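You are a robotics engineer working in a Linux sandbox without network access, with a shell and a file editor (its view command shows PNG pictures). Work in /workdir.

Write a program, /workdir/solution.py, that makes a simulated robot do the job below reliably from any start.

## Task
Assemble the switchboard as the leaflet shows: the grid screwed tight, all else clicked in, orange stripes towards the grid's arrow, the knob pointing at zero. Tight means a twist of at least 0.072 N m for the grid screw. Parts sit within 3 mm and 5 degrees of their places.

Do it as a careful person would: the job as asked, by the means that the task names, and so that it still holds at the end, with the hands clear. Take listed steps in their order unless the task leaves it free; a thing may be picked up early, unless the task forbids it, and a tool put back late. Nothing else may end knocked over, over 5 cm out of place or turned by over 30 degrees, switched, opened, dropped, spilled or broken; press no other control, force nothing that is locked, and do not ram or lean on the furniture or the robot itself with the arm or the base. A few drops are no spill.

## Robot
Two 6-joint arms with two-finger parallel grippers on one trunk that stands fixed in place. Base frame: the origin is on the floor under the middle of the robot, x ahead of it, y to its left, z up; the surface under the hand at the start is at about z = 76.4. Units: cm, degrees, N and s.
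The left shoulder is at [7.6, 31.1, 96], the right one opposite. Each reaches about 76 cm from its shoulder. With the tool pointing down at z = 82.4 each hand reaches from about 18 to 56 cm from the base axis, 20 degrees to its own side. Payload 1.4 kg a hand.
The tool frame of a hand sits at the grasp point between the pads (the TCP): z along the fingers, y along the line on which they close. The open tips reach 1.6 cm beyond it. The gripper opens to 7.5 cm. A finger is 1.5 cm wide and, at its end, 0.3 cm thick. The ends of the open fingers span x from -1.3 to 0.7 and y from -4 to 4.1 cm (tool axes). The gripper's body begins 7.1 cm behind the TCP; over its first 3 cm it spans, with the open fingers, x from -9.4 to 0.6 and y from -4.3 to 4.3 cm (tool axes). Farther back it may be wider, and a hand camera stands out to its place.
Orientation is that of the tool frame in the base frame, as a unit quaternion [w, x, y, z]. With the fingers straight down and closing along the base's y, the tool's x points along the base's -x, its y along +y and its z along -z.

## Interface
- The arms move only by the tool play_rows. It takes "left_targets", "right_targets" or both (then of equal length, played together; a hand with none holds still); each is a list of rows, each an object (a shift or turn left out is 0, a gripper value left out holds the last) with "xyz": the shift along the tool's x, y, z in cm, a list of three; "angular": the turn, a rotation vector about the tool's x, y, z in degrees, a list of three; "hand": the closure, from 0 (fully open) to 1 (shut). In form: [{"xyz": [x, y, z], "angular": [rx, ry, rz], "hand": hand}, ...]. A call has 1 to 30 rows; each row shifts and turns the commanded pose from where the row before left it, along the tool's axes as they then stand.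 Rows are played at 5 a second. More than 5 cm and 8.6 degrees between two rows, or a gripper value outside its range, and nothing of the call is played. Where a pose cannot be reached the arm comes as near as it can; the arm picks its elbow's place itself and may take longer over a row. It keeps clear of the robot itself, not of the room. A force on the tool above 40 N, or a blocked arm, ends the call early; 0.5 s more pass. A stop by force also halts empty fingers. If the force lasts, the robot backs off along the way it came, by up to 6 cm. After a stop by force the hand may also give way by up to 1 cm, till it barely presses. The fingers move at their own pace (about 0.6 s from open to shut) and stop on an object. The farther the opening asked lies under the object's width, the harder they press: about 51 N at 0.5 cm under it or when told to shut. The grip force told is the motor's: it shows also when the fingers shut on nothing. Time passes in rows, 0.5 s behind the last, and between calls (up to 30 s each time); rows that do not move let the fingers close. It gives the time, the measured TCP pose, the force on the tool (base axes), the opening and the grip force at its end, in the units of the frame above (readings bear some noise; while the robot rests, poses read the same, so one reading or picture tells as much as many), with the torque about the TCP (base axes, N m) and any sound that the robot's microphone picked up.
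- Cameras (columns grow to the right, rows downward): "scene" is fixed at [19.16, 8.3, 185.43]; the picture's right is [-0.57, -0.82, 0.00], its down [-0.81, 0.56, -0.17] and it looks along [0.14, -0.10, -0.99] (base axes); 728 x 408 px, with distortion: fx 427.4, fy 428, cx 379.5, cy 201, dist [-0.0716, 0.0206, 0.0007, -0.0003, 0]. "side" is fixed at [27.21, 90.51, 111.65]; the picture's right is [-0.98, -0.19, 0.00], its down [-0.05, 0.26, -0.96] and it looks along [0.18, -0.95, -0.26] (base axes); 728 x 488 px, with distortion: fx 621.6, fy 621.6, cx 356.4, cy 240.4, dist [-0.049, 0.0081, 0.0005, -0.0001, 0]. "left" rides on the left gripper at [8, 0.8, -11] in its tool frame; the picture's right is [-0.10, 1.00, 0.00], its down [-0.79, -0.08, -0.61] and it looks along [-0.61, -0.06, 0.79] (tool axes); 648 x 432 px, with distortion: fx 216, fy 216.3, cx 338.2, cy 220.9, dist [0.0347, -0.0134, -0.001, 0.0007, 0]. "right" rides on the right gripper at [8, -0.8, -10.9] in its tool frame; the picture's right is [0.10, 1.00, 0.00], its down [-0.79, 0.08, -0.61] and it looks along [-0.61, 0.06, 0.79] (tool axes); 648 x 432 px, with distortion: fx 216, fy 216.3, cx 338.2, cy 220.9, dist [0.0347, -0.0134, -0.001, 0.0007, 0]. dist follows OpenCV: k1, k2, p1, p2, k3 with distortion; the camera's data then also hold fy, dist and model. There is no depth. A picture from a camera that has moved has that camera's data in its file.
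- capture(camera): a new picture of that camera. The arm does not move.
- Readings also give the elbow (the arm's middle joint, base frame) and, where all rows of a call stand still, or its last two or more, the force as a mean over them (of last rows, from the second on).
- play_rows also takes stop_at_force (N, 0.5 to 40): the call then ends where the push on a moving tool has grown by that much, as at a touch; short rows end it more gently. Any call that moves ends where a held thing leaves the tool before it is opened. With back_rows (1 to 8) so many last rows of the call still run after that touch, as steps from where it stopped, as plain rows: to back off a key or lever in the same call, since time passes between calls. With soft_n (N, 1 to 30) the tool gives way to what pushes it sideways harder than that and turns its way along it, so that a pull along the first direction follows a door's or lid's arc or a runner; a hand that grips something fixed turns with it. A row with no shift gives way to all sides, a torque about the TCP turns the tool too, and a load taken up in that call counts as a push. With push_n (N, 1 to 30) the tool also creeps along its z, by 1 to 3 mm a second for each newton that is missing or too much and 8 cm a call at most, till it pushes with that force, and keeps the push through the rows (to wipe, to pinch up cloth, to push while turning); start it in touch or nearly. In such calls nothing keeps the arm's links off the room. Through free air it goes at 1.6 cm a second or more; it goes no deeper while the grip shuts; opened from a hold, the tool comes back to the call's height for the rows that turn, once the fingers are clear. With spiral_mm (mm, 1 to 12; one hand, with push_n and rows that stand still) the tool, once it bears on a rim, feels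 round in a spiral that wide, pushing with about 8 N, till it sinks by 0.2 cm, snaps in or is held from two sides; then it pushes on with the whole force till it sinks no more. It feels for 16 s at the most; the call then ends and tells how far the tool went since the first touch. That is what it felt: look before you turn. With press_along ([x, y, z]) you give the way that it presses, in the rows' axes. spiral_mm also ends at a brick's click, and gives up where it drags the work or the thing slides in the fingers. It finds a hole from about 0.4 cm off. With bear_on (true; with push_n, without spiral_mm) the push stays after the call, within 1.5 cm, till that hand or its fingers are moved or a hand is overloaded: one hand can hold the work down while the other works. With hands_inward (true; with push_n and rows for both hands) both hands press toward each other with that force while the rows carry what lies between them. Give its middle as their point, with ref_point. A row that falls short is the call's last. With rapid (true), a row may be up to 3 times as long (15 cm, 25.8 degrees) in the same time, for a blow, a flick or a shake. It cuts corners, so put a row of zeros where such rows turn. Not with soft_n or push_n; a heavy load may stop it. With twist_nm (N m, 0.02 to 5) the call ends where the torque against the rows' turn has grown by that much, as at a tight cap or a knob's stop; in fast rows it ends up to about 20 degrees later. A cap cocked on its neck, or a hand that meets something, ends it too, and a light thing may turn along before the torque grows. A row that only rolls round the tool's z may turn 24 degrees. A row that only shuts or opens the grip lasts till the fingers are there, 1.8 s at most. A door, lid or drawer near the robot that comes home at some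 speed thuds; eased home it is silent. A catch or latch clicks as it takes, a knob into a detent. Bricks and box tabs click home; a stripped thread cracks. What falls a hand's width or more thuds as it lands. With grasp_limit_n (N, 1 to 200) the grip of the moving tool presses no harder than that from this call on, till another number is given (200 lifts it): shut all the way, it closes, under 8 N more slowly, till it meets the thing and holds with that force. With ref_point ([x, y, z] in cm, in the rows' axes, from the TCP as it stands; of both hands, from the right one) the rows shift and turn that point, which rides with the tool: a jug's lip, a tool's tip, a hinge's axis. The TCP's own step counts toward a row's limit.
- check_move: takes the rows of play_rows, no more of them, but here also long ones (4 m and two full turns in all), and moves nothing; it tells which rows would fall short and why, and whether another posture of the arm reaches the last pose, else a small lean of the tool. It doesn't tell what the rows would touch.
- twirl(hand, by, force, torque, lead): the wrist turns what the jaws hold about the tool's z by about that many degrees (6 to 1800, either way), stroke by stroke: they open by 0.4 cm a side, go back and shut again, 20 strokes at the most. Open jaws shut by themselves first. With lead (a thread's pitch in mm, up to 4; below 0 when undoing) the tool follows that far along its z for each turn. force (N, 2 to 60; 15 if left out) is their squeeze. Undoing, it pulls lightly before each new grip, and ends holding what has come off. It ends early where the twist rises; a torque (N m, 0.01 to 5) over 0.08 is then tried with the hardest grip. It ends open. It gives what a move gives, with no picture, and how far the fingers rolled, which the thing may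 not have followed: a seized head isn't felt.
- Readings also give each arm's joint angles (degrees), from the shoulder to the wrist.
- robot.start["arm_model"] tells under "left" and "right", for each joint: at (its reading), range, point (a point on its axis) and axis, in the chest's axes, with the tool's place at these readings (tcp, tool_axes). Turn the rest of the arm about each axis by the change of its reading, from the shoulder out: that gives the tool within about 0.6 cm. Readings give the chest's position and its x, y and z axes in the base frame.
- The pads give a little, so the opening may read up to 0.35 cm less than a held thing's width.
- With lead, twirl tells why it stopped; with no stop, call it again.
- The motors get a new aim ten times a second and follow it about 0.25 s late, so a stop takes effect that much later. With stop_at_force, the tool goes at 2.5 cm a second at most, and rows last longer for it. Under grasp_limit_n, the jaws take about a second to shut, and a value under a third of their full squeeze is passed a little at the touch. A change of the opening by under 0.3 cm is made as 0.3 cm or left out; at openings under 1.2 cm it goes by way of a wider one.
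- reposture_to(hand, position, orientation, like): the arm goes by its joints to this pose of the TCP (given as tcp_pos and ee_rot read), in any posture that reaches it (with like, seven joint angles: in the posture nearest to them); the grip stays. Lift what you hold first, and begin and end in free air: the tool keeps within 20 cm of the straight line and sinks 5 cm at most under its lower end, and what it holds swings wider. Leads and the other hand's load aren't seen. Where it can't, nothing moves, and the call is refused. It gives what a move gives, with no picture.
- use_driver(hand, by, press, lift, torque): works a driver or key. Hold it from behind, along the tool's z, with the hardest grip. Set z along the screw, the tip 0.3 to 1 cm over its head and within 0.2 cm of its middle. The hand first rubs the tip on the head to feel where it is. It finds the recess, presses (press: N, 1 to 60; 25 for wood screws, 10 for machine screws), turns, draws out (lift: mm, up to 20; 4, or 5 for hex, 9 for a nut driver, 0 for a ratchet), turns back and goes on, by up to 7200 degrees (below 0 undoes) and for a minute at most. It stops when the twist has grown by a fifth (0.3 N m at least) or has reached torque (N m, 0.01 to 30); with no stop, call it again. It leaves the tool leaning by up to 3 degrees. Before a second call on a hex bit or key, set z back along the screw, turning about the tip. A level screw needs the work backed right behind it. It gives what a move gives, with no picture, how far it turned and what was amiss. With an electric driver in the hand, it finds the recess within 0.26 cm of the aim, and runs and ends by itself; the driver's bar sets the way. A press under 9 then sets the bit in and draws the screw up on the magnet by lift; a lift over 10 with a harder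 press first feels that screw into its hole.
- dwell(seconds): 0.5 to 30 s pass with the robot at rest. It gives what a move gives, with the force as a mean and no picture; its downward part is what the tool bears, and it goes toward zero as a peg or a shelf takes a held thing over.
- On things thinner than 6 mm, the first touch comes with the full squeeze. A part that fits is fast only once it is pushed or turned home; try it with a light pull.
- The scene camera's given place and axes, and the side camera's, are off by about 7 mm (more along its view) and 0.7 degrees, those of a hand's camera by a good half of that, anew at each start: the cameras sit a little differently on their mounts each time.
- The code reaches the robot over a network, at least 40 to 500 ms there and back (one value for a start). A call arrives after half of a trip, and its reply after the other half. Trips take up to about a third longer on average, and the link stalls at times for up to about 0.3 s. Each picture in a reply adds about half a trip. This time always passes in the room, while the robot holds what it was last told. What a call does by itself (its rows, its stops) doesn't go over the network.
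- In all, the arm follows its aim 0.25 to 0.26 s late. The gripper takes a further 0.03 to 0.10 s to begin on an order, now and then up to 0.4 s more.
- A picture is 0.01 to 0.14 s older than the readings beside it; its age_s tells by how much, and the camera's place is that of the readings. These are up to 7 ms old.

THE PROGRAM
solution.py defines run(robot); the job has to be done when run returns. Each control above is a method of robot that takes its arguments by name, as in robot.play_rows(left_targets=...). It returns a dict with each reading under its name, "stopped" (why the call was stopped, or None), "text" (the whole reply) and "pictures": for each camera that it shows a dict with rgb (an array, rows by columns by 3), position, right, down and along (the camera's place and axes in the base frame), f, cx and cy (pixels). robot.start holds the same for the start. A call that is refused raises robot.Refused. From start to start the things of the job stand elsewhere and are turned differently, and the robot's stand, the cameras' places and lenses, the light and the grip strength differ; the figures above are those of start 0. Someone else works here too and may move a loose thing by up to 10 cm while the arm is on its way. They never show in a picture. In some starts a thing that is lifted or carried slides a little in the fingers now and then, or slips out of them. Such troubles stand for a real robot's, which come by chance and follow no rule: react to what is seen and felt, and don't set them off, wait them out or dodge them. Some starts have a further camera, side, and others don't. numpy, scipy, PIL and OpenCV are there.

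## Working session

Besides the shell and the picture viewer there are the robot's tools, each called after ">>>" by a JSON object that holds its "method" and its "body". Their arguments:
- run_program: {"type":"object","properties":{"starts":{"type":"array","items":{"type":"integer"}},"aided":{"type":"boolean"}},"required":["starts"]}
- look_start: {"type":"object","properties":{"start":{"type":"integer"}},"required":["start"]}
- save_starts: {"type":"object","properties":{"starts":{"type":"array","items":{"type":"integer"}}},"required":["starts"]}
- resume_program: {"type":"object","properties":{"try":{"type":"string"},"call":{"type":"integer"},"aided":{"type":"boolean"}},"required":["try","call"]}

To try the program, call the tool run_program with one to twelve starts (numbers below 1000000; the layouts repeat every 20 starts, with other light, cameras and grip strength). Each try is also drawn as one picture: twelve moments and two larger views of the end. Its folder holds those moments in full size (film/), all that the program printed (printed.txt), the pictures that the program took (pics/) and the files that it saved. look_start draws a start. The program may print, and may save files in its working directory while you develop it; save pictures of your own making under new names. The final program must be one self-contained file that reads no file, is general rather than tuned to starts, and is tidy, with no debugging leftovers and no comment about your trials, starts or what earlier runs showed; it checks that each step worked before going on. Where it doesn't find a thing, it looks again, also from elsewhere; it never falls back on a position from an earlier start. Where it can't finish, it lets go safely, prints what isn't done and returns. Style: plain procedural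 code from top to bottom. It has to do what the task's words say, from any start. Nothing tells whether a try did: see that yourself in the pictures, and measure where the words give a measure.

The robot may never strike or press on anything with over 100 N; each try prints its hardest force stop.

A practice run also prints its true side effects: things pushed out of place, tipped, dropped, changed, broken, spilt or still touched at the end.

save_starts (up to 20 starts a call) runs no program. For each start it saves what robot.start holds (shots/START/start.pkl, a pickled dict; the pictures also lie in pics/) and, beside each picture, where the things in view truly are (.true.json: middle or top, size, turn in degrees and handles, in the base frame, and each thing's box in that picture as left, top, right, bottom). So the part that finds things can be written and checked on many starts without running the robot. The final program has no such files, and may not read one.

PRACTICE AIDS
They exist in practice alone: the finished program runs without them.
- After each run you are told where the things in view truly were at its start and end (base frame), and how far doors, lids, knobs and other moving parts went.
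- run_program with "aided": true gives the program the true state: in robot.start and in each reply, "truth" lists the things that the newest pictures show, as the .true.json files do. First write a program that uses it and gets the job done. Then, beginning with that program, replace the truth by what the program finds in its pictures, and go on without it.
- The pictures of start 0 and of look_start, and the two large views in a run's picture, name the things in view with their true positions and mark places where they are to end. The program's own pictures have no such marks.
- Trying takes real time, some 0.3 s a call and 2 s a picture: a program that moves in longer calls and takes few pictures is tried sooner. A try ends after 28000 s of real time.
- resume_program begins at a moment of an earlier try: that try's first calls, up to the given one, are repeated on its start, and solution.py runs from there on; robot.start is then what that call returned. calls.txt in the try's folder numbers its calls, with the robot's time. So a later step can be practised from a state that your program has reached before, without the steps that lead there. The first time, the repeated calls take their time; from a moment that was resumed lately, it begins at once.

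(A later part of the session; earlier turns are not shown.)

```bash
cd /workdir; cat src/j_plan.py src/l_run.py
```

```text
# ---------------------------------------------------------------- choosing how to take a part and where to put it

# A pinch: the yaw of the hand about the part, the point between the pads, the width there, a cost,
# and whether the part can go home held like this.
PINCHES = dict(
    grid=[(90, (0, y, 1.0), 1.3, abs(y) / 7, True) for y in (-3.5, 0, 3.5)]
    + [(0, (x, 0, 0.26), 2.8, 1.5, True) for x in (-3.7, 3.7)],
    plate=[(90, (0, y, 2.27), 1.4, abs(y) / 7, True) for y in (-4, 0, 4)]
    + [(0, (x, y, 1.4), 3.2, 2, False) for x in (-4, 4) for y in (-8.15, 8.15)],
    knob=[(0, (0, 0, 0.85), 2.7, 0, True)],
    screw=[(0, (0, 0, 1.4), 0.8, 0, True), (0, (0, 0, 0.45), 0.35, 1, False)],
    **{kind: [(90, (0, 0, 2.05), 4.6, 0, True), (0, (0, 0, 2.05), 2 * SHAPES[kind].high[1], 0.7, False)]
       for kind in sum(LOOKALIKES, ())})

# Where on the pads that point may lie (the tool's x and z), and a cost.
CONTACTS = ((0.1, 1.08, 0), (-0.3, 1.08, 0.05), (0.15, 1.35, 0.2), (0.4, 1.22, 0.15), (-0.6, 0.98, 0.15),
            (0.52, 1.42, 0.5), (-0.33, 1.4, 0.5))
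ROUND, EITHER_WAY = ("screw", "knob"), ("screw", "fuse", "indicator")
STAGING_COST, BENCH = 2.5, np.array([40.0, 0.0, 0.0])


@functools.lru_cache(None)
def grips_of(kind):
    """All tool poses in a part's frame, but for turns that leave the part's shape as it is."""
    grips, body = [], Record(shape=SHAPES[kind], pose=np.eye(4))
    for yaw, centre, width, cost, final in PINCHES[kind]:
        pitch, contact = lattice(range(-180, 180, 4 if kind == "screw" else 6), range(len(CONTACTS))).T
        x, z, more = np.array(CONTACTS)[contact.astype(int)].T
        tools = pointing(centre, yaw, pitch) @ poses(-np.c_[x, 0 * x, z], np.eye(3))
        free = clearance(world.hands[0], tools, width + 0.5, [body]) > 0.07
        grips += [Record(tool=tools[k], centre=np.array(centre, float), yaw=yaw, width=width,
                         cost=cost + more[k] if free[k] else np.inf, final=final and free[k] and abs(pitch[k]) < 55)
                  for k in range(len(tools))]
    return grips


def ease(hand, tools, floor, height_at, least_room=3):
    """A cost for each tool pose; it is infinite where the arm cannot get there or the hand plainly meets something."""
    points, berth = hand_points(hand, 1.5)
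    outer, bulk = ConvexHull(points).vertices, np.vstack([PALM_POINTS[::3], carry(hand.mount, CAMERA_POINTS)])
    cost, some = np.full(tools.shape[:-2], np.inf), tools[..., 2, 2] < -0.5
    lowest = (tools[some][:, 2] @ np.c_[points[outer], np.ones(len(outer))].T - berth[outer]).min(1)
    some[some] = lowest > np.broadcast_to(floor, cost.shape)[some]
    tools = tools[some]
    room, tilt = joint_room(joints_for(hand, tools)), np.degrees(np.arccos(np.clip(-tools[:, 2, 2], -1, 1)))
    placed = bulk @ np.swapaxes(tools[:, :3, :3], 1, 2) + tools[:, None, :3, 3]
    fits = (room > least_room) & (placed[..., 2] > height_at(placed) + 0.6).all(1)
    cost[some] = np.where(fits, 6 / (np.abs(room) + 3) + 0.35 * (tilt / 45) ** 2, np.inf)
    return cost


def seat_costs(hand, part, tools, grips, height_at):
    """For each turn of the part and each grip: the cost of putting it home. A steep tool and camera are best."""
    cost = ease(hand, tools, BOARD_Z + 2, height_at, 4) + [0 if grip.final else np.inf for grip in grips]
    sight = -tools[..., 2, :3] @ unit((0, 0, 1.2) - hand.mount[:3, 3])
    tilt, slant = (np.degrees(np.arccos(np.clip(cosine, -1, 1))) for cosine in (-tools[..., 2, 2], sight))
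    cost += (np.maximum(tilt - 20, 0) / 16) ** 2 + 0.6 * (slant / 45) ** 2
    widths = np.broadcast_to([grip.width for grip in grips], cost.shape)
    for width in np.unique(widths[np.isfinite(cost)]):
        for opening in (width - 0.2, loose_opening(width)):
            some = np.isfinite(cost) & (widths == width)
            if some.any():
                cost[some] += np.where(clearance(hand, tools[some], opening, obstacles(part)) > 0.03, 0, np.inf)
    return cost


def loose_opening(width):
    return max(width + 0.55, 1.6)


def free_places(part, seat, height_at):
    """A few level places with room round them, handy for both arms, where the part can be set down: x, y, z, cost."""
    half, ways = part.shape.high[:2], circle(0, 0, 1, 32)
    extent = 1 / np.abs(ways @ seat[:2, :2] / half).max(1) if part.shape.radius > 6 else np.full(32, norm(half))
    places = lattice(np.arange(20 + extent[0], 58, 1.5), np.arange(-42, 43, 1.5))
    level, margins = height_at(places), np.arange(-extent.max(), 12, 0.7)
    rings = np.maximum(extent + margins[:, None], 0)[..., None] * ways
    rises = height_at(places[:, None, None] + rings) - level[:, None, None]
    uneven, crowded = (np.abs(rises) > 0.1).mean(2), (rises > 1.2).mean(2)
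    cost = (6 * uneven[:, margins < 3.5].mean(1) + 4 * crowded.mean(1) + 0.8 * (level < BOARD_Z - 0.1)
            + norm(places - seat[:2, 3], axis=1) / 40 + (np.maximum(norm(places - (6, 0), axis=1) - 30, 0) / 25) ** 2
            + (places[:, 1] / 35) ** 2 + np.maximum(28 - places[:, 0], 0) / 4)
    cost[uneven[:, margins < 1.3].any(1) | (level > BOARD_Z + 0.1)] = np.inf
    chosen = []
    while len(chosen) < 8 and np.isfinite(cost.min()):
        chosen.append(np.r_[places[cost.argmin()], level[cost.argmin()], cost.min()])
        cost[norm(places - chosen[-1][:2], axis=1) < 8] = np.inf
    return np.reshape(chosen, (-1, 4))


def stages_of(part, seat, places, yaw):
    """Ways to set the part down when the hand has this yaw about it: the poses in which it is let go, slightly
    tipped perhaps, and those in which it comes to rest. A large part stays square to its seat."""
    shape, axis = part.shape, turn((0, 0, yaw))[:, 1]
    rests = (78, -78) if part.kind == "screw" else (0,) if shape.radius > 6 else (0, 90, -90, 180)
    tips = (0, 20, -20, 42, -42) if part.kind == "screw" else (0,) if shape.radius > 6 else (0, 8, -8, 16, -16)
    headings = yaw_of(seat) + np.arange(0, 360, 180 if shape.radius > 6 else 24)
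    place, heading, rest = lattice(range(len(places)), headings, rests).T
    place = places[place.astype(int)]

    def frames(angles):
        axes = turns(2, heading) @ Rotation.from_rotvec(np.outer(np.radians(angles), axis)).as_matrix()
        lowest = (axes[:, 2] @ (shape.corners - shape.middle).T).min(1)
        return poses(place[:, :3] - np.outer(lowest, UP) - axes @ shape.middle, axes)

    return Record(rest=frames(rest), release=np.array([frames(rest + tip * np.sign(rest + 0.1)) for tip in tips]),
                  floor=place[:, 2], cost=0.4 * place[:, 3] + np.abs(tips)[:, None] / max(max(tips), 1))


def onward_costs(stages, grips, seats, seat, height_at):
    """For each turn of the part: what it would cost to get it home from each stage, or a guess where it can't be."""
    useful = np.flatnonzero(np.isfinite(seats).any((0, 1)))
    tilt = np.degrees(np.arccos(np.clip(stages.rest[:, 2, 2], -1, 1)))
    best = np.tile(9 + tilt / 22 + norm(stages.rest[:, :2, 3] - seat[:2, 3], axis=1) / 12, (seats.shape[1], 1))
    for (index, hand), half in itertools.product(enumerate(world.hands), (0, 1)) if len(useful) else ():
        tools = stages.rest[:, None] @ (flat(0, 0, 0, 180 * half) @ np.array([grips[g].tool for g in useful]))
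        picks = ease(hand, tools, stages.floor[:, None] + 0.03, height_at, 6) + [grips[g].cost for g in useful]
        turned = np.roll(seats[index], half * seats.shape[1] // 2, axis=0)[:, useful]
        best = np.minimum(best, (picks + turned[:, None]).min(2))
    return best


def way_out(hand, tool, opening, bodies, ways):
    """The first of the shifts by which the open hand can come to the tool pose and leave it."""
    for way in ways:
        tools = poses(tool[:3, 3] + np.vstack([np.outer((0, 0.15, 0.4, 0.7, 1), way), way + UP]), tool[:3, :3])
        if (joint_room(joints_for(hand, tools[:-1])) > 1).all() and (clearance(hand, tools, opening, bodies) > 0.03).all():
            return way
    return None


def approach_of(hand, part, tool, width):
    """The opening with which to come to the part, and the shift that leads away from it; None if there is no room."""
    others, back = obstacles(part), -tool[:3, 2]
    sideways, corners = unit(np.cross(tool[:3, 1], UP)), carry(part.pose, part.shape.corners)
    sideways *= np.sign(sideways[0])
    ways = [3.5 * UP, 3.5 * back, 2 * UP + 2 * unit(back * (1, 1, 0)), 4 * sideways + 1.5 * UP, 5.5 * sideways + 0.1 * UP]
    least = min(0.9, gaps(corners, [SHELF]).min() - 0.12)
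    ways = [way for way in ways if min(gaps(corners + shift, [SHELF]).min() for shift in (way / 3, way, way + 3 * UP)) > least]
    if clearance(hand, tool[None], width, others)[0] > 0.03:
        for opening in np.minimum(width + np.array([1.6, 0.9, 2.6]), FULL_OPENING):
            way = way_out(hand, tool, opening, others + [part], ways)
            if way is not None:
                return opening, way
    return None


def best_stage(plan, part, stages, spin, turned, height_at):
    """Adds to the plan where to set the part down, should it not go home at once; returns the cost from there on."""
    plan.release = None
    if stages is not None:
        tools = stages.release @ inv(plan.hold @ turned)
        costs = STAGING_COST + stages.cost + stages.onward[spin] + ease(plan.hand, tools, stages.floor + 0.03, height_at)
        for at in zip(*np.unravel_index(np.argsort(costs, axis=None)[:6], costs.shape)):
            if costs[at] < np.inf and way_out(plan.hand, tools[at], plan.width + 1.2, obstacles(part), [3.5 * UP]) is not None:
                plan.release, plan.rest = tools[at], stages.rest[at[1]] @ inv(turned)
                plan.floor = stages.floor[at[1]]
                return costs[at]
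    return np.inf


def plan_move(part, seat, unease=0.0):
    """The best way to move the part: home if that goes well, else to a place where it lies better.

    Unease adds chance to the costs, so that what has failed is not simply done again."""
    grips, spins = grips_of(part.kind), np.arange(0, 360, 15 if part.kind in ROUND else 180)
    turned = poses(np.zeros(3), turns(2, spins))
    held = np.array([grip.tool for grip in grips])
    heights, wide_heights = relief(obstacles(part), BENCH, 60, 0.6), relief(obstacles(part), BENCH, 60, 1.0, 5)
    releases = shifted(seat, 0.3 * UP * (part.kind == "screw")) @ turned
    seats = np.array([seat_costs(hand, part, releases[:, None] @ held, grips, heights) for hand in world.hands])
    seat_spin = np.indices(seats.shape)[1]
    if part.kind in EITHER_WAY:
        seat_spin[:], seats[:] = seats.argmin(1)[:, None], seats.min(1)[:, None]
    places = free_places(part, seat, heights)
    stages = {yaw: stages_of(part, seat, places, yaw) for yaw in {grip.yaw for grip in grips} if len(places)}
    for each in stages.values():
        each.onward = onward_costs(each, grips, seats, seat, wide_heights)
    least = STAGING_COST + min((each.onward.min() + each.cost.min() for each in stages.values()), default=np.inf)

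    # A lying screw that is out of reach for a square pinch is fetched askew; the fingers turn it as they close.
    askew = range(-110, 115, 5) if part.kind == "screw" and abs(part.pose[2, 2]) < 0.96 else (0,)
    random, offers = np.random.default_rng(int(100 * unease)), []
    floor = min(carry(part.pose, part.shape.corners)[:, 2].min(), BOARD_Z) - 0.9 * (part.kind != "screw")
    for (index, hand), skew in itertools.product(enumerate(world.hands), askew):
        pivot = carry(part.pose, grips[0].centre)
        frames = nudged(part.pose, np.r_[0, 0, 0, 0, 0, skew], pivot) @ turned
        level = np.argsort(np.abs(frames[:, 2, 1]))[:2 if skew else None]
        tools = frames[level, None] @ held
        picks = (ease(hand, tools, floor, heights, 1.5) + [grip.cost for grip in grips] + np.sqrt(abs(skew)) / 2 + 0.2 * hand.parked
                 + 4 * np.abs(tools[..., 2, 1]) + unease * random.random((len(level), len(grips) // len(CONTACTS))).repeat(len(CONTACTS), 1))
        direct = seats[index, level] + (np.inf if skew else 0)
        offers += [(picks[s, g] + min(direct[s, g], least), picks[s, g], direct[s, g], index, level[s], g, tools[s, g])
                   for s, g in np.argwhere(np.isfinite(picks))]
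    best = Record(cost=np.inf)
    for bound, pick, direct, index, s, g, tool in sorted(offers, key=lambda offer: offer[0])[:4000]:
        if bound > best.cost - 0.1:
            break
        hand, grip = world.hands[index], grips[g]
        plan = Record(hand=hand, grip=inv(part.pose) @ tool, hold=inv(turned[s] @ grip.tool), width=grip.width,
                      centre=carry(turned[s], grip.centre), spin=flat(0, 0, 0, spins[seat_spin[index, s, g]] - spins[s]))
        staged = best_stage(plan, part, stages.get(grip.yaw), s, turned[s], wide_heights)
        plan.cost, plan.home = pick + min(direct, staged), direct <= staged
        approach = approach_of(hand, part, tool, grip.width) if plan.cost < best.cost else None
        if approach is not None:
            best, (plan.opening, plan.away) = plan, approach
    return best if np.isfinite(best.cost) else None


# ---------------------------------------------------------------- the job

def lay_out_seats():
    """Note for each part what it goes into and where, as the leaflet shows; returns the steps in their order."""
    box, grid, plate, knob, regulator = (things_of(kind)[0] for kind in ("box", "grid", "plate", "knob", "regulator"))
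    rockers = sorted(things_of("rocker"), key=lambda part: norm(middle_of(part) - middle_of(box)))
    screws = things_of("screw")
    seats = [(grid, box, (0, 0, 3.1)), (screws[0], grid, (0, 7.8, -0.2)), (screws[1], grid, (0, -7.8, -0.2))]
    seats += [(part, grid, (3.9, y, -0.88)) for part, y in zip(rockers, (5.2, 2.6, 0, -2.6))]
    seats += [(things_of(kind)[0], grid, (x, y, -0.88)) for kind, x, y in (
        ("fuse", -3.9, 0), ("indicator", 3.9, -5.2), ("socket", -3.9, 3.9), ("regulator", -3.9, -3.9))]
    seats += [(knob, regulator, (0, 0, 2.8)), (plate, grid, (0, 0, -0.07))]
    for part, base, place in seats:
        part.base, part.seat = base, flat(*place)
    return [seat[0] for seat in seats]


def assemble():
    """Does the leaflet's steps in their order. Returns what is left undone, or None."""
    if not get_ready():
        return "anything: the board with the box was not found"
    board, screws = world.things[0], things_of("screw")
    seek([thing for thing in world.things if thing.lost and thing.kind != "screw"])
    seek(screws, carry(board.pose, (15.5, -7, 0)))
    parts = lay_out_seats()
    for part in parts:
        if not fit_part(part):
            return "the %s and all steps after it" % part.kind
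        if part is screws[1] and not all(tighten(screw) for screw in screws):
            return "the tightening of the screws and all steps after it"
    plate = parts[-1]
    return None if plate in look_at(middle_of(plate), 24).seen else "the plate does not show in its place"


def run(robot):
    meet_robot(robot)
    undone = assemble()
    for hand in world.hands:
        if not hand.parked:
            park(hand)
    undone = world.undone + [undone] * bool(undone)
    print("Not done: " + "; ".join(undone) if undone else "The switchboard is assembled.")
```

```bash
cd /workdir; cat src/k_work.py
```

```text
# ---------------------------------------------------------------- taking parts and putting them home

# How high over its seat a part is when it begins to enter, and how high when it is in but not yet pressed home.
ENTRIES = dict(grid=(0.5, 0.2), screw=(0.72, 0.42), knob=(0.8, 0.45), plate=(1.9, 0.42),
               **{kind: (1.4, 1.08) for kind in sum(LOOKALIKES, ())})

# How high over its underside a part is where it is pressed to click it in.
TOPS = dict(rocker=3.0, indicator=3.1, fuse=3.13, socket=2.7, regulator=2.7, knob=1.57, plate=2.8)

# Where a part is tried, one after the other, along the hand's x and y from its seat.
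TAPS = 0.13 * np.array([(0, 0, 0), (1, 0, 0), (-1, 0, 0), (0, 1, 0), (0, -1, 0), (0, 0, 0)])

MOST_FAILURES = 6


def seat_of(part):
    return part.base.pose @ part.seat


def locate(part):
    """Make sure where a loose part is and how it lies, searching for it if need be. A find that does not bear a
    closer look is a dud, and the search goes on elsewhere."""
    near, part.duds = middle_of(part), []
    found = not part.lost and inspect(part)
    while not found and len(part.duds) < 2 and seek([part], near):
        found = inspect(part)
        part.duds.append(middle_of(part))
    part.lost, part.duds = not found, []
    if not found:
        part.pose = shifted(part.pose, near - middle_of(part))
    return found


def box_share(view):
    """How many edge points of the box and its contents the picture should show, and the share of them that it does."""
    return overall(view.shares[part] for part in family(things_of("box")[0]) if part in view.shares)


def box_shows(view):
    count, share = box_share(view)
    return count >= 30 and share > 0.42


def find_box():
    box = things_of("box")[0]
    for _ in range(2):
        if seek([box], middle_of(box)) and box_shows(look_at(middle_of(box), 24)):
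            return True
    lose(box)
    return False


def take(part, plan):
    """Come to the part with an eye on it, grip it and lift it. Tells whether it is held as planned."""
    hand, planned = plan.hand, part.pose

    def aim(share):
        tools = [part.pose @ plan.grip, shifted(planned @ plan.grip, twist_between(planned, part.pose, plan.centre)[:3])]
        return shifted(tools[int(joint_room(joints_for(hand, tools[0])) < 0.5)], share * plan.away)

    def come(share):
        if not settle(hand, aim(share), 0.2, 2) or not sight(hand, part):
            return False
        moved = twist_between(planned, part.pose, plan.centre)
        return norm(moved[:3]) < 0.9 and norm(moved[3:]) < 14 and (share < 1 or not plan.home or faces_right(part, world.view))

    if not travel(hand, aim(1), plan.opening):
        return False
    if not (come(1) and come(0.35) and slide(hand, aim(0), step=0.5) and settle(hand, aim(0), 0.06, 2)):
        slide(hand, shifted(planned @ plan.grip, plan.away))
        return False
    set_opening(hand, 0, grasp_limit_n=200)
    tool = tool_of(hand)
    if abs(hand.width - plan.width + 0.07) > 0.35 and not (part.kind == "screw" and not plan.home and 0.15 < hand.width < 1.8):
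        set_opening(hand, plan.opening)
        slide(hand, shifted(tool, plan.away), step=1.5)
        return False
    slip = twist_between(inv(plan.grip), inv(tool) @ part.pose, plan.centre) * (1, 0, 1, 0, 1, 0)
    set_holder(part, hand)
    part.grip, hand.held_width = nudged(plan.hold, slip, carry(plan.hold, plan.centre)), hand.width
    put(part, tool @ part.grip, (0.07, 0.03, 0.07, 0.8, 1.5, 1.0))
    slide(hand, shifted(tool, plan.away), step=0.8)
    return not let_fall(hand) and (part.kind == "screw" or sight(hand, part))


def let_go(hand, opening):
    """Open the fingers and rise; the part stays where it is."""
    if hand.held is not None:
        set_holder(hand.held, None)
    set_opening(hand, opening)
    slide(hand, shifted(tool_of(hand), 1.2 * UP), shifted(tool_of(hand), 3.5 * UP), step=1.2)


def set_down(part, plan, origin):
    """Put a held part where the plan says, or else back where it came from, and let it come to rest."""
    hand = plan.hand
    tool, rest = (origin @ plan.grip, origin) if plan.release is None else (plan.release, plan.rest)
    floor = carry(rest, part.shape.corners)[:, 2].min()
    if travel(hand, shifted(tool, 3.5 * UP)):
        look(hand)
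        lowest = carry(tool @ part.grip, part.shape.corners)[:, 2].min()
        tool = shifted(tool, max(floor - lowest + 0.04, -0.3 * (part.kind != "screw")) * UP)
        slide(hand, shifted(tool, 0.8 * UP), step=1.0)
        settle(hand, shifted(tool, 0.8 * UP), 0.15, 1)
        slide(hand, tool, step=0.4)
    elif hand.held is not None:
        press(hand, 3, 6)
    if hand.held is not None:
        let_go(hand, min(hand.held_width + 1.2, FULL_OPENING))
        put(part, rest, np.array([0.4, 0.4, 0.05, 1, 1, 5]))


def press(hand, force, seconds=1.2, **options):
    """Push straight down on the work, which may shift under it."""
    loosen(things_of("box")[0], 0.2 * LEVEL)
    loosen(things_of("grid")[0], 0.05 * LEVEL * (things_of("grid")[0].host is not None))
    play(hand, [{}] * round(5 * seconds), push_n=force, press_along=(-tool_of(hand)[2, :3]).tolist(), **options)


def over_seat(part, plan, height):
    """The tool pose that holds a part so high over its seat."""
    return shifted(seat_of(part) @ plan.spin, height * UP) @ inv(part.grip)


def height_over_seat(part, plan):
    """How high a held part still is; the arm bends a little under a push, which its readings do not show."""
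    return (middle_of(part) - carry(seat_of(part), part.shape.middle))[2] + 0.03 * max(plan.hand.force[2], 0)


def feel_tip(screw, plan):
    """Touch the grid beside the hole with a screw's tip, which tells how far it stands out of the fingers."""
    hand = plan.hand
    slide(hand, shifted(tool_of(hand), screw.base.pose[:3, 0]))
    press(hand, 4)
    screw.pose = shifted(screw.pose, np.clip(ENTRIES["screw"][0] - height_over_seat(screw, plan), -0.6, 0.6) * UP)
    screw.grip = inv(tool_of(hand)) @ screw.pose
    slide(hand, shifted(tool_of(hand), 0.8 * UP))


def line_up(part, plan):
    """Bring a held part right over its seat. Tells whether both showed and the grip still allows it to go in."""
    hand, entry, box = plan.hand, ENTRIES[part.kind][0], root_host(part.base)
    aim = functools.partial(over_seat, part, plan)

    def in_sight(least=30):
        shown = not let_fall(hand) and sight(hand, part)
        if box_share(world.view)[0] >= least and not box_shows(world.view):
            lose(box)
        return shown and not box.lost

    # A large part hides its seat, so it first stands a little aside.
    aside = unit(aim(0)[:3, 0] * (1, 1, 0)) * (part.shape.radius > 6)
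    outlooks = poses(aim(entry + 3)[:3, 3] - np.outer((5, 2.5, 0), aside), aim(0)[:3, :3])
    handy = (joint_room(joints_for(hand, outlooks)) > 2) & (clearance(hand, outlooks, hand.width, obstacles(), part, 3) > 0.8)
    if not travel(hand, outlooks[np.argmax(handy | [0, 0, 1])]) or not in_sight():
        return False
    if not slide(hand, aim(entry + 2.2), aim(entry + 0.7)):
        return False
    if part.kind == "screw":
        feel_tip(part, plan)
    for index in range(4):
        if not settle(hand, aim(entry + 0.4), 0.08, 2) or not in_sight(200 if aside.any() else 30):
            return False
        miss = twist_between(part.pose, shifted(seat_of(part) @ plan.spin, (entry + 0.4) * UP))
        if norm(miss[:2]) < (0.06, 0.13, 0.15, 0)[index] and norm(miss[3:]) < (5 if part.kind == "screw" else 0.8):
            break
    lowest = aim(ENTRIES[part.kind][1] - 0.1 if part.kind == "screw" else 0.1)
    return (joint_room(joints_for(hand, lowest)) > 0 and norm(miss[:2]) < 0.25
            and clearance(hand, lowest[None], hand.width, obstacles(part))[0] > -0.15)


def lower_in(part, plan):
    """Lower a part lightly into its seat. Where it stands on the rim, lift it and try a little to each side,
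    since sliding it would drag the box along. Tells whether it has entered."""
    hand, (entry, inside) = plan.hand, ENTRIES[part.kind]
    for tap in TAPS:
        above = over_seat(part, plan, entry + 0.3 if part.kind != "plate" else 1.1)
        above = shifted(above, turn((0, 0, yaw_of(above))) @ tap)
        if not settle(hand, above, 0.07, 3) or let_fall(hand):
            return False
        slide(hand, shifted(above, -0.45 * UP), step=0.25)
        press(hand, 4, 1.6)
        height = height_over_seat(part, plan)
        if height < inside:
            return True
        inside = max(inside, min(height, entry + 0.3) - 0.3)
        slide(hand, shifted(tool_of(hand), 0.5 * UP))
    if part.kind == "screw":
        press(hand, 4, 1.6)
        press(hand, 8, spiral_mm=4)
    return part.kind == "screw" and height_over_seat(part, plan) < inside


def pressing_pose(hand, place):
    """A tool pose that has the fingertips on the place, as near upright as the arm can be there."""
    axes = tool_of(hand)[:3, :3]
    for share in (1, 0.75, 0.5, 0.25, 0):
        upright = turn(share * turn_vector(turn_onto(-axes[:, 2], UP))) @ axes
        tool = pose(place - upright @ (0.08 + np.clip(-8 * upright[2, 0], -0.52, 0.52), 0, 1.62), upright)
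        tools = np.array([shifted(tool, 0.5 * UP), shifted(tool, 3.5 * UP)])
        if (joint_room(joints_for(hand, tools)) > 5).all() and (clearance(hand, tools, 1.4, obstacles()) > 0.1).all():
            break
    return tool


def click_in(part, hand):
    """Press with the fingertips on a part that stands in its seat, ever harder; tells whether it has clicked."""
    clicks, along = world.clicks, {"knob": (0.4, 0, 0), "plate": (0, 3.5, 0), "regulator": (0.8, 0, 0)}.get(part.kind, (1.1, 0, 0))
    set_opening(hand, 1.4 * (part.kind == "regulator"), grasp_limit_n=200)
    for side in (0, 1, -1):
        if side and not box_shows(look(hand, [part])):
            return False
        top = carry(seat_of(part), side * np.array(along) + TOPS[part.kind] * UP)
        above = shifted(pressing_pose(hand, top), (max(ENTRIES[part.kind][1], 0.8) + 0.2) * UP)
        slide(hand, shifted(above, UP), above, step=1.5)
        settle(hand, above, 0.1, 2)
        for force in (8, 19, 30):
            if world.clicks == clicks:
                press(hand, force, 1.6)
        for _ in range(8):
            if world.clicks == clicks and hand.force[2] < 36:
                play(hand, [dict(xyz=(-0.1 * above[2, :3]).tolist())] + [{}] * 2)
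        press(hand, 4)
        slide(hand, shifted(tool_of(hand), 1.2 * UP), shifted(tool_of(hand), 3 * UP), step=1.2)
        if world.clicks > clicks:
            return True
    return False


def off_seat(part):
    """Look from two sides how a part lies that was let go in its seat: its distance from there, and its turn."""
    put(part, seat_of(part), (0.3, 0.3, 0.3, 3, 3, 1.5))
    views = []
    for _ in range(2):
        views.append(look_at(middle_of(part), 15 + part.shape.radius, views))
    miss = twist_between(seat_of(part), part.pose, part.shape.middle)
    return (norm(miss[:3]), norm(miss[3:])) if all(part not in view.missed for view in views) else (np.inf, np.inf)


def press_held(part, hand, clicks):
    """A narrow module resists all the way in and tips easily, so it is first pressed while the fingers keep it straight."""
    if part.kind in LOOKALIKES[0]:
        for force in (10, 19, 30):
            if world.clicks == clicks:
                press(hand, force)
        press(hand, 3, 1.4)


def make_fast(part, plan, clicks):
    """Let go of a part that has entered its seat, and press it home if it is of a kind that clicks. One that has
    wedged is squeezed straight and pressed again; pulling it out would lift the box. Tells whether it is home."""
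    hand, grip, opening = plan.hand, inv(part.grip), loose_opening(plan.width)
    press_held(part, hand, clicks)
    let_go(hand, opening)
    part.host, part.seat = part.base, part.seat @ plan.spin
    put(part, seat_of(part), SEATED)
    if part.kind == "screw":
        return True
    for _ in range(3):
        if part.kind in TOPS and (world.clicks > clicks or click_in(part, hand)):
            break
        distance, angle = off_seat(part)
        if part.kind == "grid" and distance < 0.25 and angle < 1.6:
            break
        if part.kind == "grid" or distance > 1.2 or angle > 15 or not box_shows(look(hand)):
            return False
        tool = shifted(seat_of(part), max(middle_of(part)[2] - carry(seat_of(part), part.shape.middle)[2], 0) * UP) @ grip
        if not (travel(hand, shifted(tool, 3 * UP), opening + 0.5) and slide(hand, tool, step=0.7) and settle(hand, tool)):
            return False
        set_opening(hand, 0, grasp_limit_n=200)
        press(hand, 10, 1.6)
        press_held(part, hand, clicks)
        let_go(hand, opening)
    else:
        world.undone.append("the %s stands in its seat but was not heard to click" % part.kind)
    put(part, seat_of(part), SEATED)
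    return True


def put_home(part, plan):
    """Seat a held part and let go of it; tells whether it sits there."""
    hand, box, clicks = plan.hand, root_host(part.base), world.clicks
    for _ in range(3):
        if box.lost and not find_box():
            return False
        if line_up(part, plan):
            if lower_in(part, plan):
                return make_fast(part, plan, clicks)
            slide(hand, shifted(tool_of(hand), 2 * UP), step=0.8)
        elif not box.lost:
            return False
        if let_fall(hand) or hand.held is None:
            return False
        loosen(part, (0.1, 0.02, 0.1, 1, 4, 1))
    return False


def fit_part(part):
    """Get a part into its seat, by way of other places where it lies awkwardly or is out of reach."""
    failures = 0
    for _ in range(10):
        if part.base.lost and not find_box() or not locate(part):
            failures += 3
        else:
            plan, origin = plan_move(part, seat_of(part), 0.5 * failures), part.pose
            taken = plan is not None and take(part, plan)
            if taken and plan.home and put_home(part, plan):
                return True
            part.host = None
            failures += not taken or plan.home
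            if part.holder is not None:
                set_down(part, plan, origin)
        if failures > MOST_FAILURES:
            break
    return False


# ---------------------------------------------------------------- turning the screws

# Kinds of stroke: degrees a row, degrees in all, newtons of bearing down, and the twist (N m) that ends it.
RUNNING, FIRM, PROOF = (8, 360, 5, 0.12), (2.5, 45, 9, 0.17), (2.5, 25, 9, 0.12)


def screw_grip(place, yaw, pitch):
    """The tool pose that has the fingertips round a screw's head, just over the grid."""
    return pointing(place + 0.05 * UP, yaw, pitch) @ flat(-0.1 - pitch / 45, 0, -1.62) @ flat(0, 0, -pitch / 130)


def best_stroke(place):
    """The hand, its pitch and the yaws from and to which it can turn the screw farthest in one go."""
    yaws, offers = np.arange(200.0, -200, -5), []
    for hand, pitch in itertools.product(world.hands, (0, 7, 14, 21)):
        tools = screw_grip(place, yaws + yaw_towards(hand, place), pitch)
        joints = joints_for(hand, tools)
        free = (joint_room(joints) > 3) & (np.abs(joints[:, 5]) < 108) & (np.abs(yaws) < 150)
        free &= clearance(hand, tools, 2.2, obstacles(*things_of("screw"))) > -0.05
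        first, last = np.flatnonzero(np.diff(free)).reshape(-1, 2).T
        offers += [(5 * (b - a) - 1.5 * abs(pitch - 7) - 10 * hand.parked - norm(place - hand.shoulder[:3, 3]), hand, pitch,
                    *(yaws[[a + 1, b]] + yaw_towards(hand, place))) for a, b in zip(first, last) if b - a > 8]
    return max(offers, key=lambda offer: offer[0], default=None)


def yaw_towards(hand, place):
    return np.degrees(np.arctan2(*(place - hand.shoulder[:3, 3])[1::-1]))


def turn_stroke(screw, hand, pitch, first, last, stroke, home):
    """Grip the head, bear down on it so that the box stays put, and turn it; then let go and turn back.
    Tells whether the twist rose as far as the stroke asks, or None if the head was not there."""
    step, reach, force, twist = stroke
    yaws = np.arange(first, max(last, first - reach) - 0.01, -step)
    for depth in (0, 0.15):
        settle(hand, screw_grip(mouth_of(screw) - depth * UP, first, pitch), 0.07, 3)
        set_opening(hand, 0, grasp_limit_n=200)
        if 0.5 < hand.width < 1.1:
            break
        set_opening(hand, 2.2)
    stiff, turned = None, 0
    if hand.width < 1.1:
        press(hand, force, 0.6)
        start, mouth = tool_of(hand), mouth_of(screw)
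        tools = screw_grip(np.linspace(mouth, home if stroke is RUNNING else mouth, len(yaws)), yaws, pitch)
        tools[:, 2, 3] = start[2, 3]
        slide(hand, *tools[1:], swing=8.4, push_n=force, press_along=(-start[2, :3]).tolist(), twist_nm=twist)
        stiff, turned = "torque grew" in world.stop, (yaw_of(start) - yaw_of(tool_of(hand)) + 20) % 360 - 20
        screw.turned += turned
        set_opening(hand, 2.2)
    yaws = np.linspace(first - turned, first, 2 + int(abs(turned) / 8))
    slide(hand, shifted(tool_of(hand), UP), *screw_grip(mouth_of(screw) + UP, yaws, pitch)[1:], swing=8.4)
    return stiff


def mouth_of(screw):
    return carry(seat_of(screw), (0, 0, ENTRIES["screw"][0]))


def run_in(screw):
    """Turn the screw with the fingertips till it seats, pull it up firmly, and prove that it then resists."""
    home, offer, stroke = mouth_of(screw), best_stroke(mouth_of(screw)), RUNNING
    if offer is None:
        return False
    _, hand, pitch, first, last = offer
    if not travel(hand, screw_grip(home + 3 * UP, first, pitch), 2.2):
        return False
    for _ in range(9 + int(7 * 360 / (first - last))):
        loosen(root_host(screw), 0.2 * LEVEL)
        stiff = turn_stroke(screw, hand, pitch, first, last, stroke, home) if box_shows(look(hand)) else None
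        if stiff is None or stiff and stroke is PROOF:
            return bool(stiff)
        stroke = PROOF if stroke is FIRM else FIRM if stiff and screw.turned > 4.5 * 360 else RUNNING
    return False


def tighten(screw):
    screw.turned = 0
    return any((attempt == 0 or find_box()) and run_in(screw) for attempt in range(3))
```

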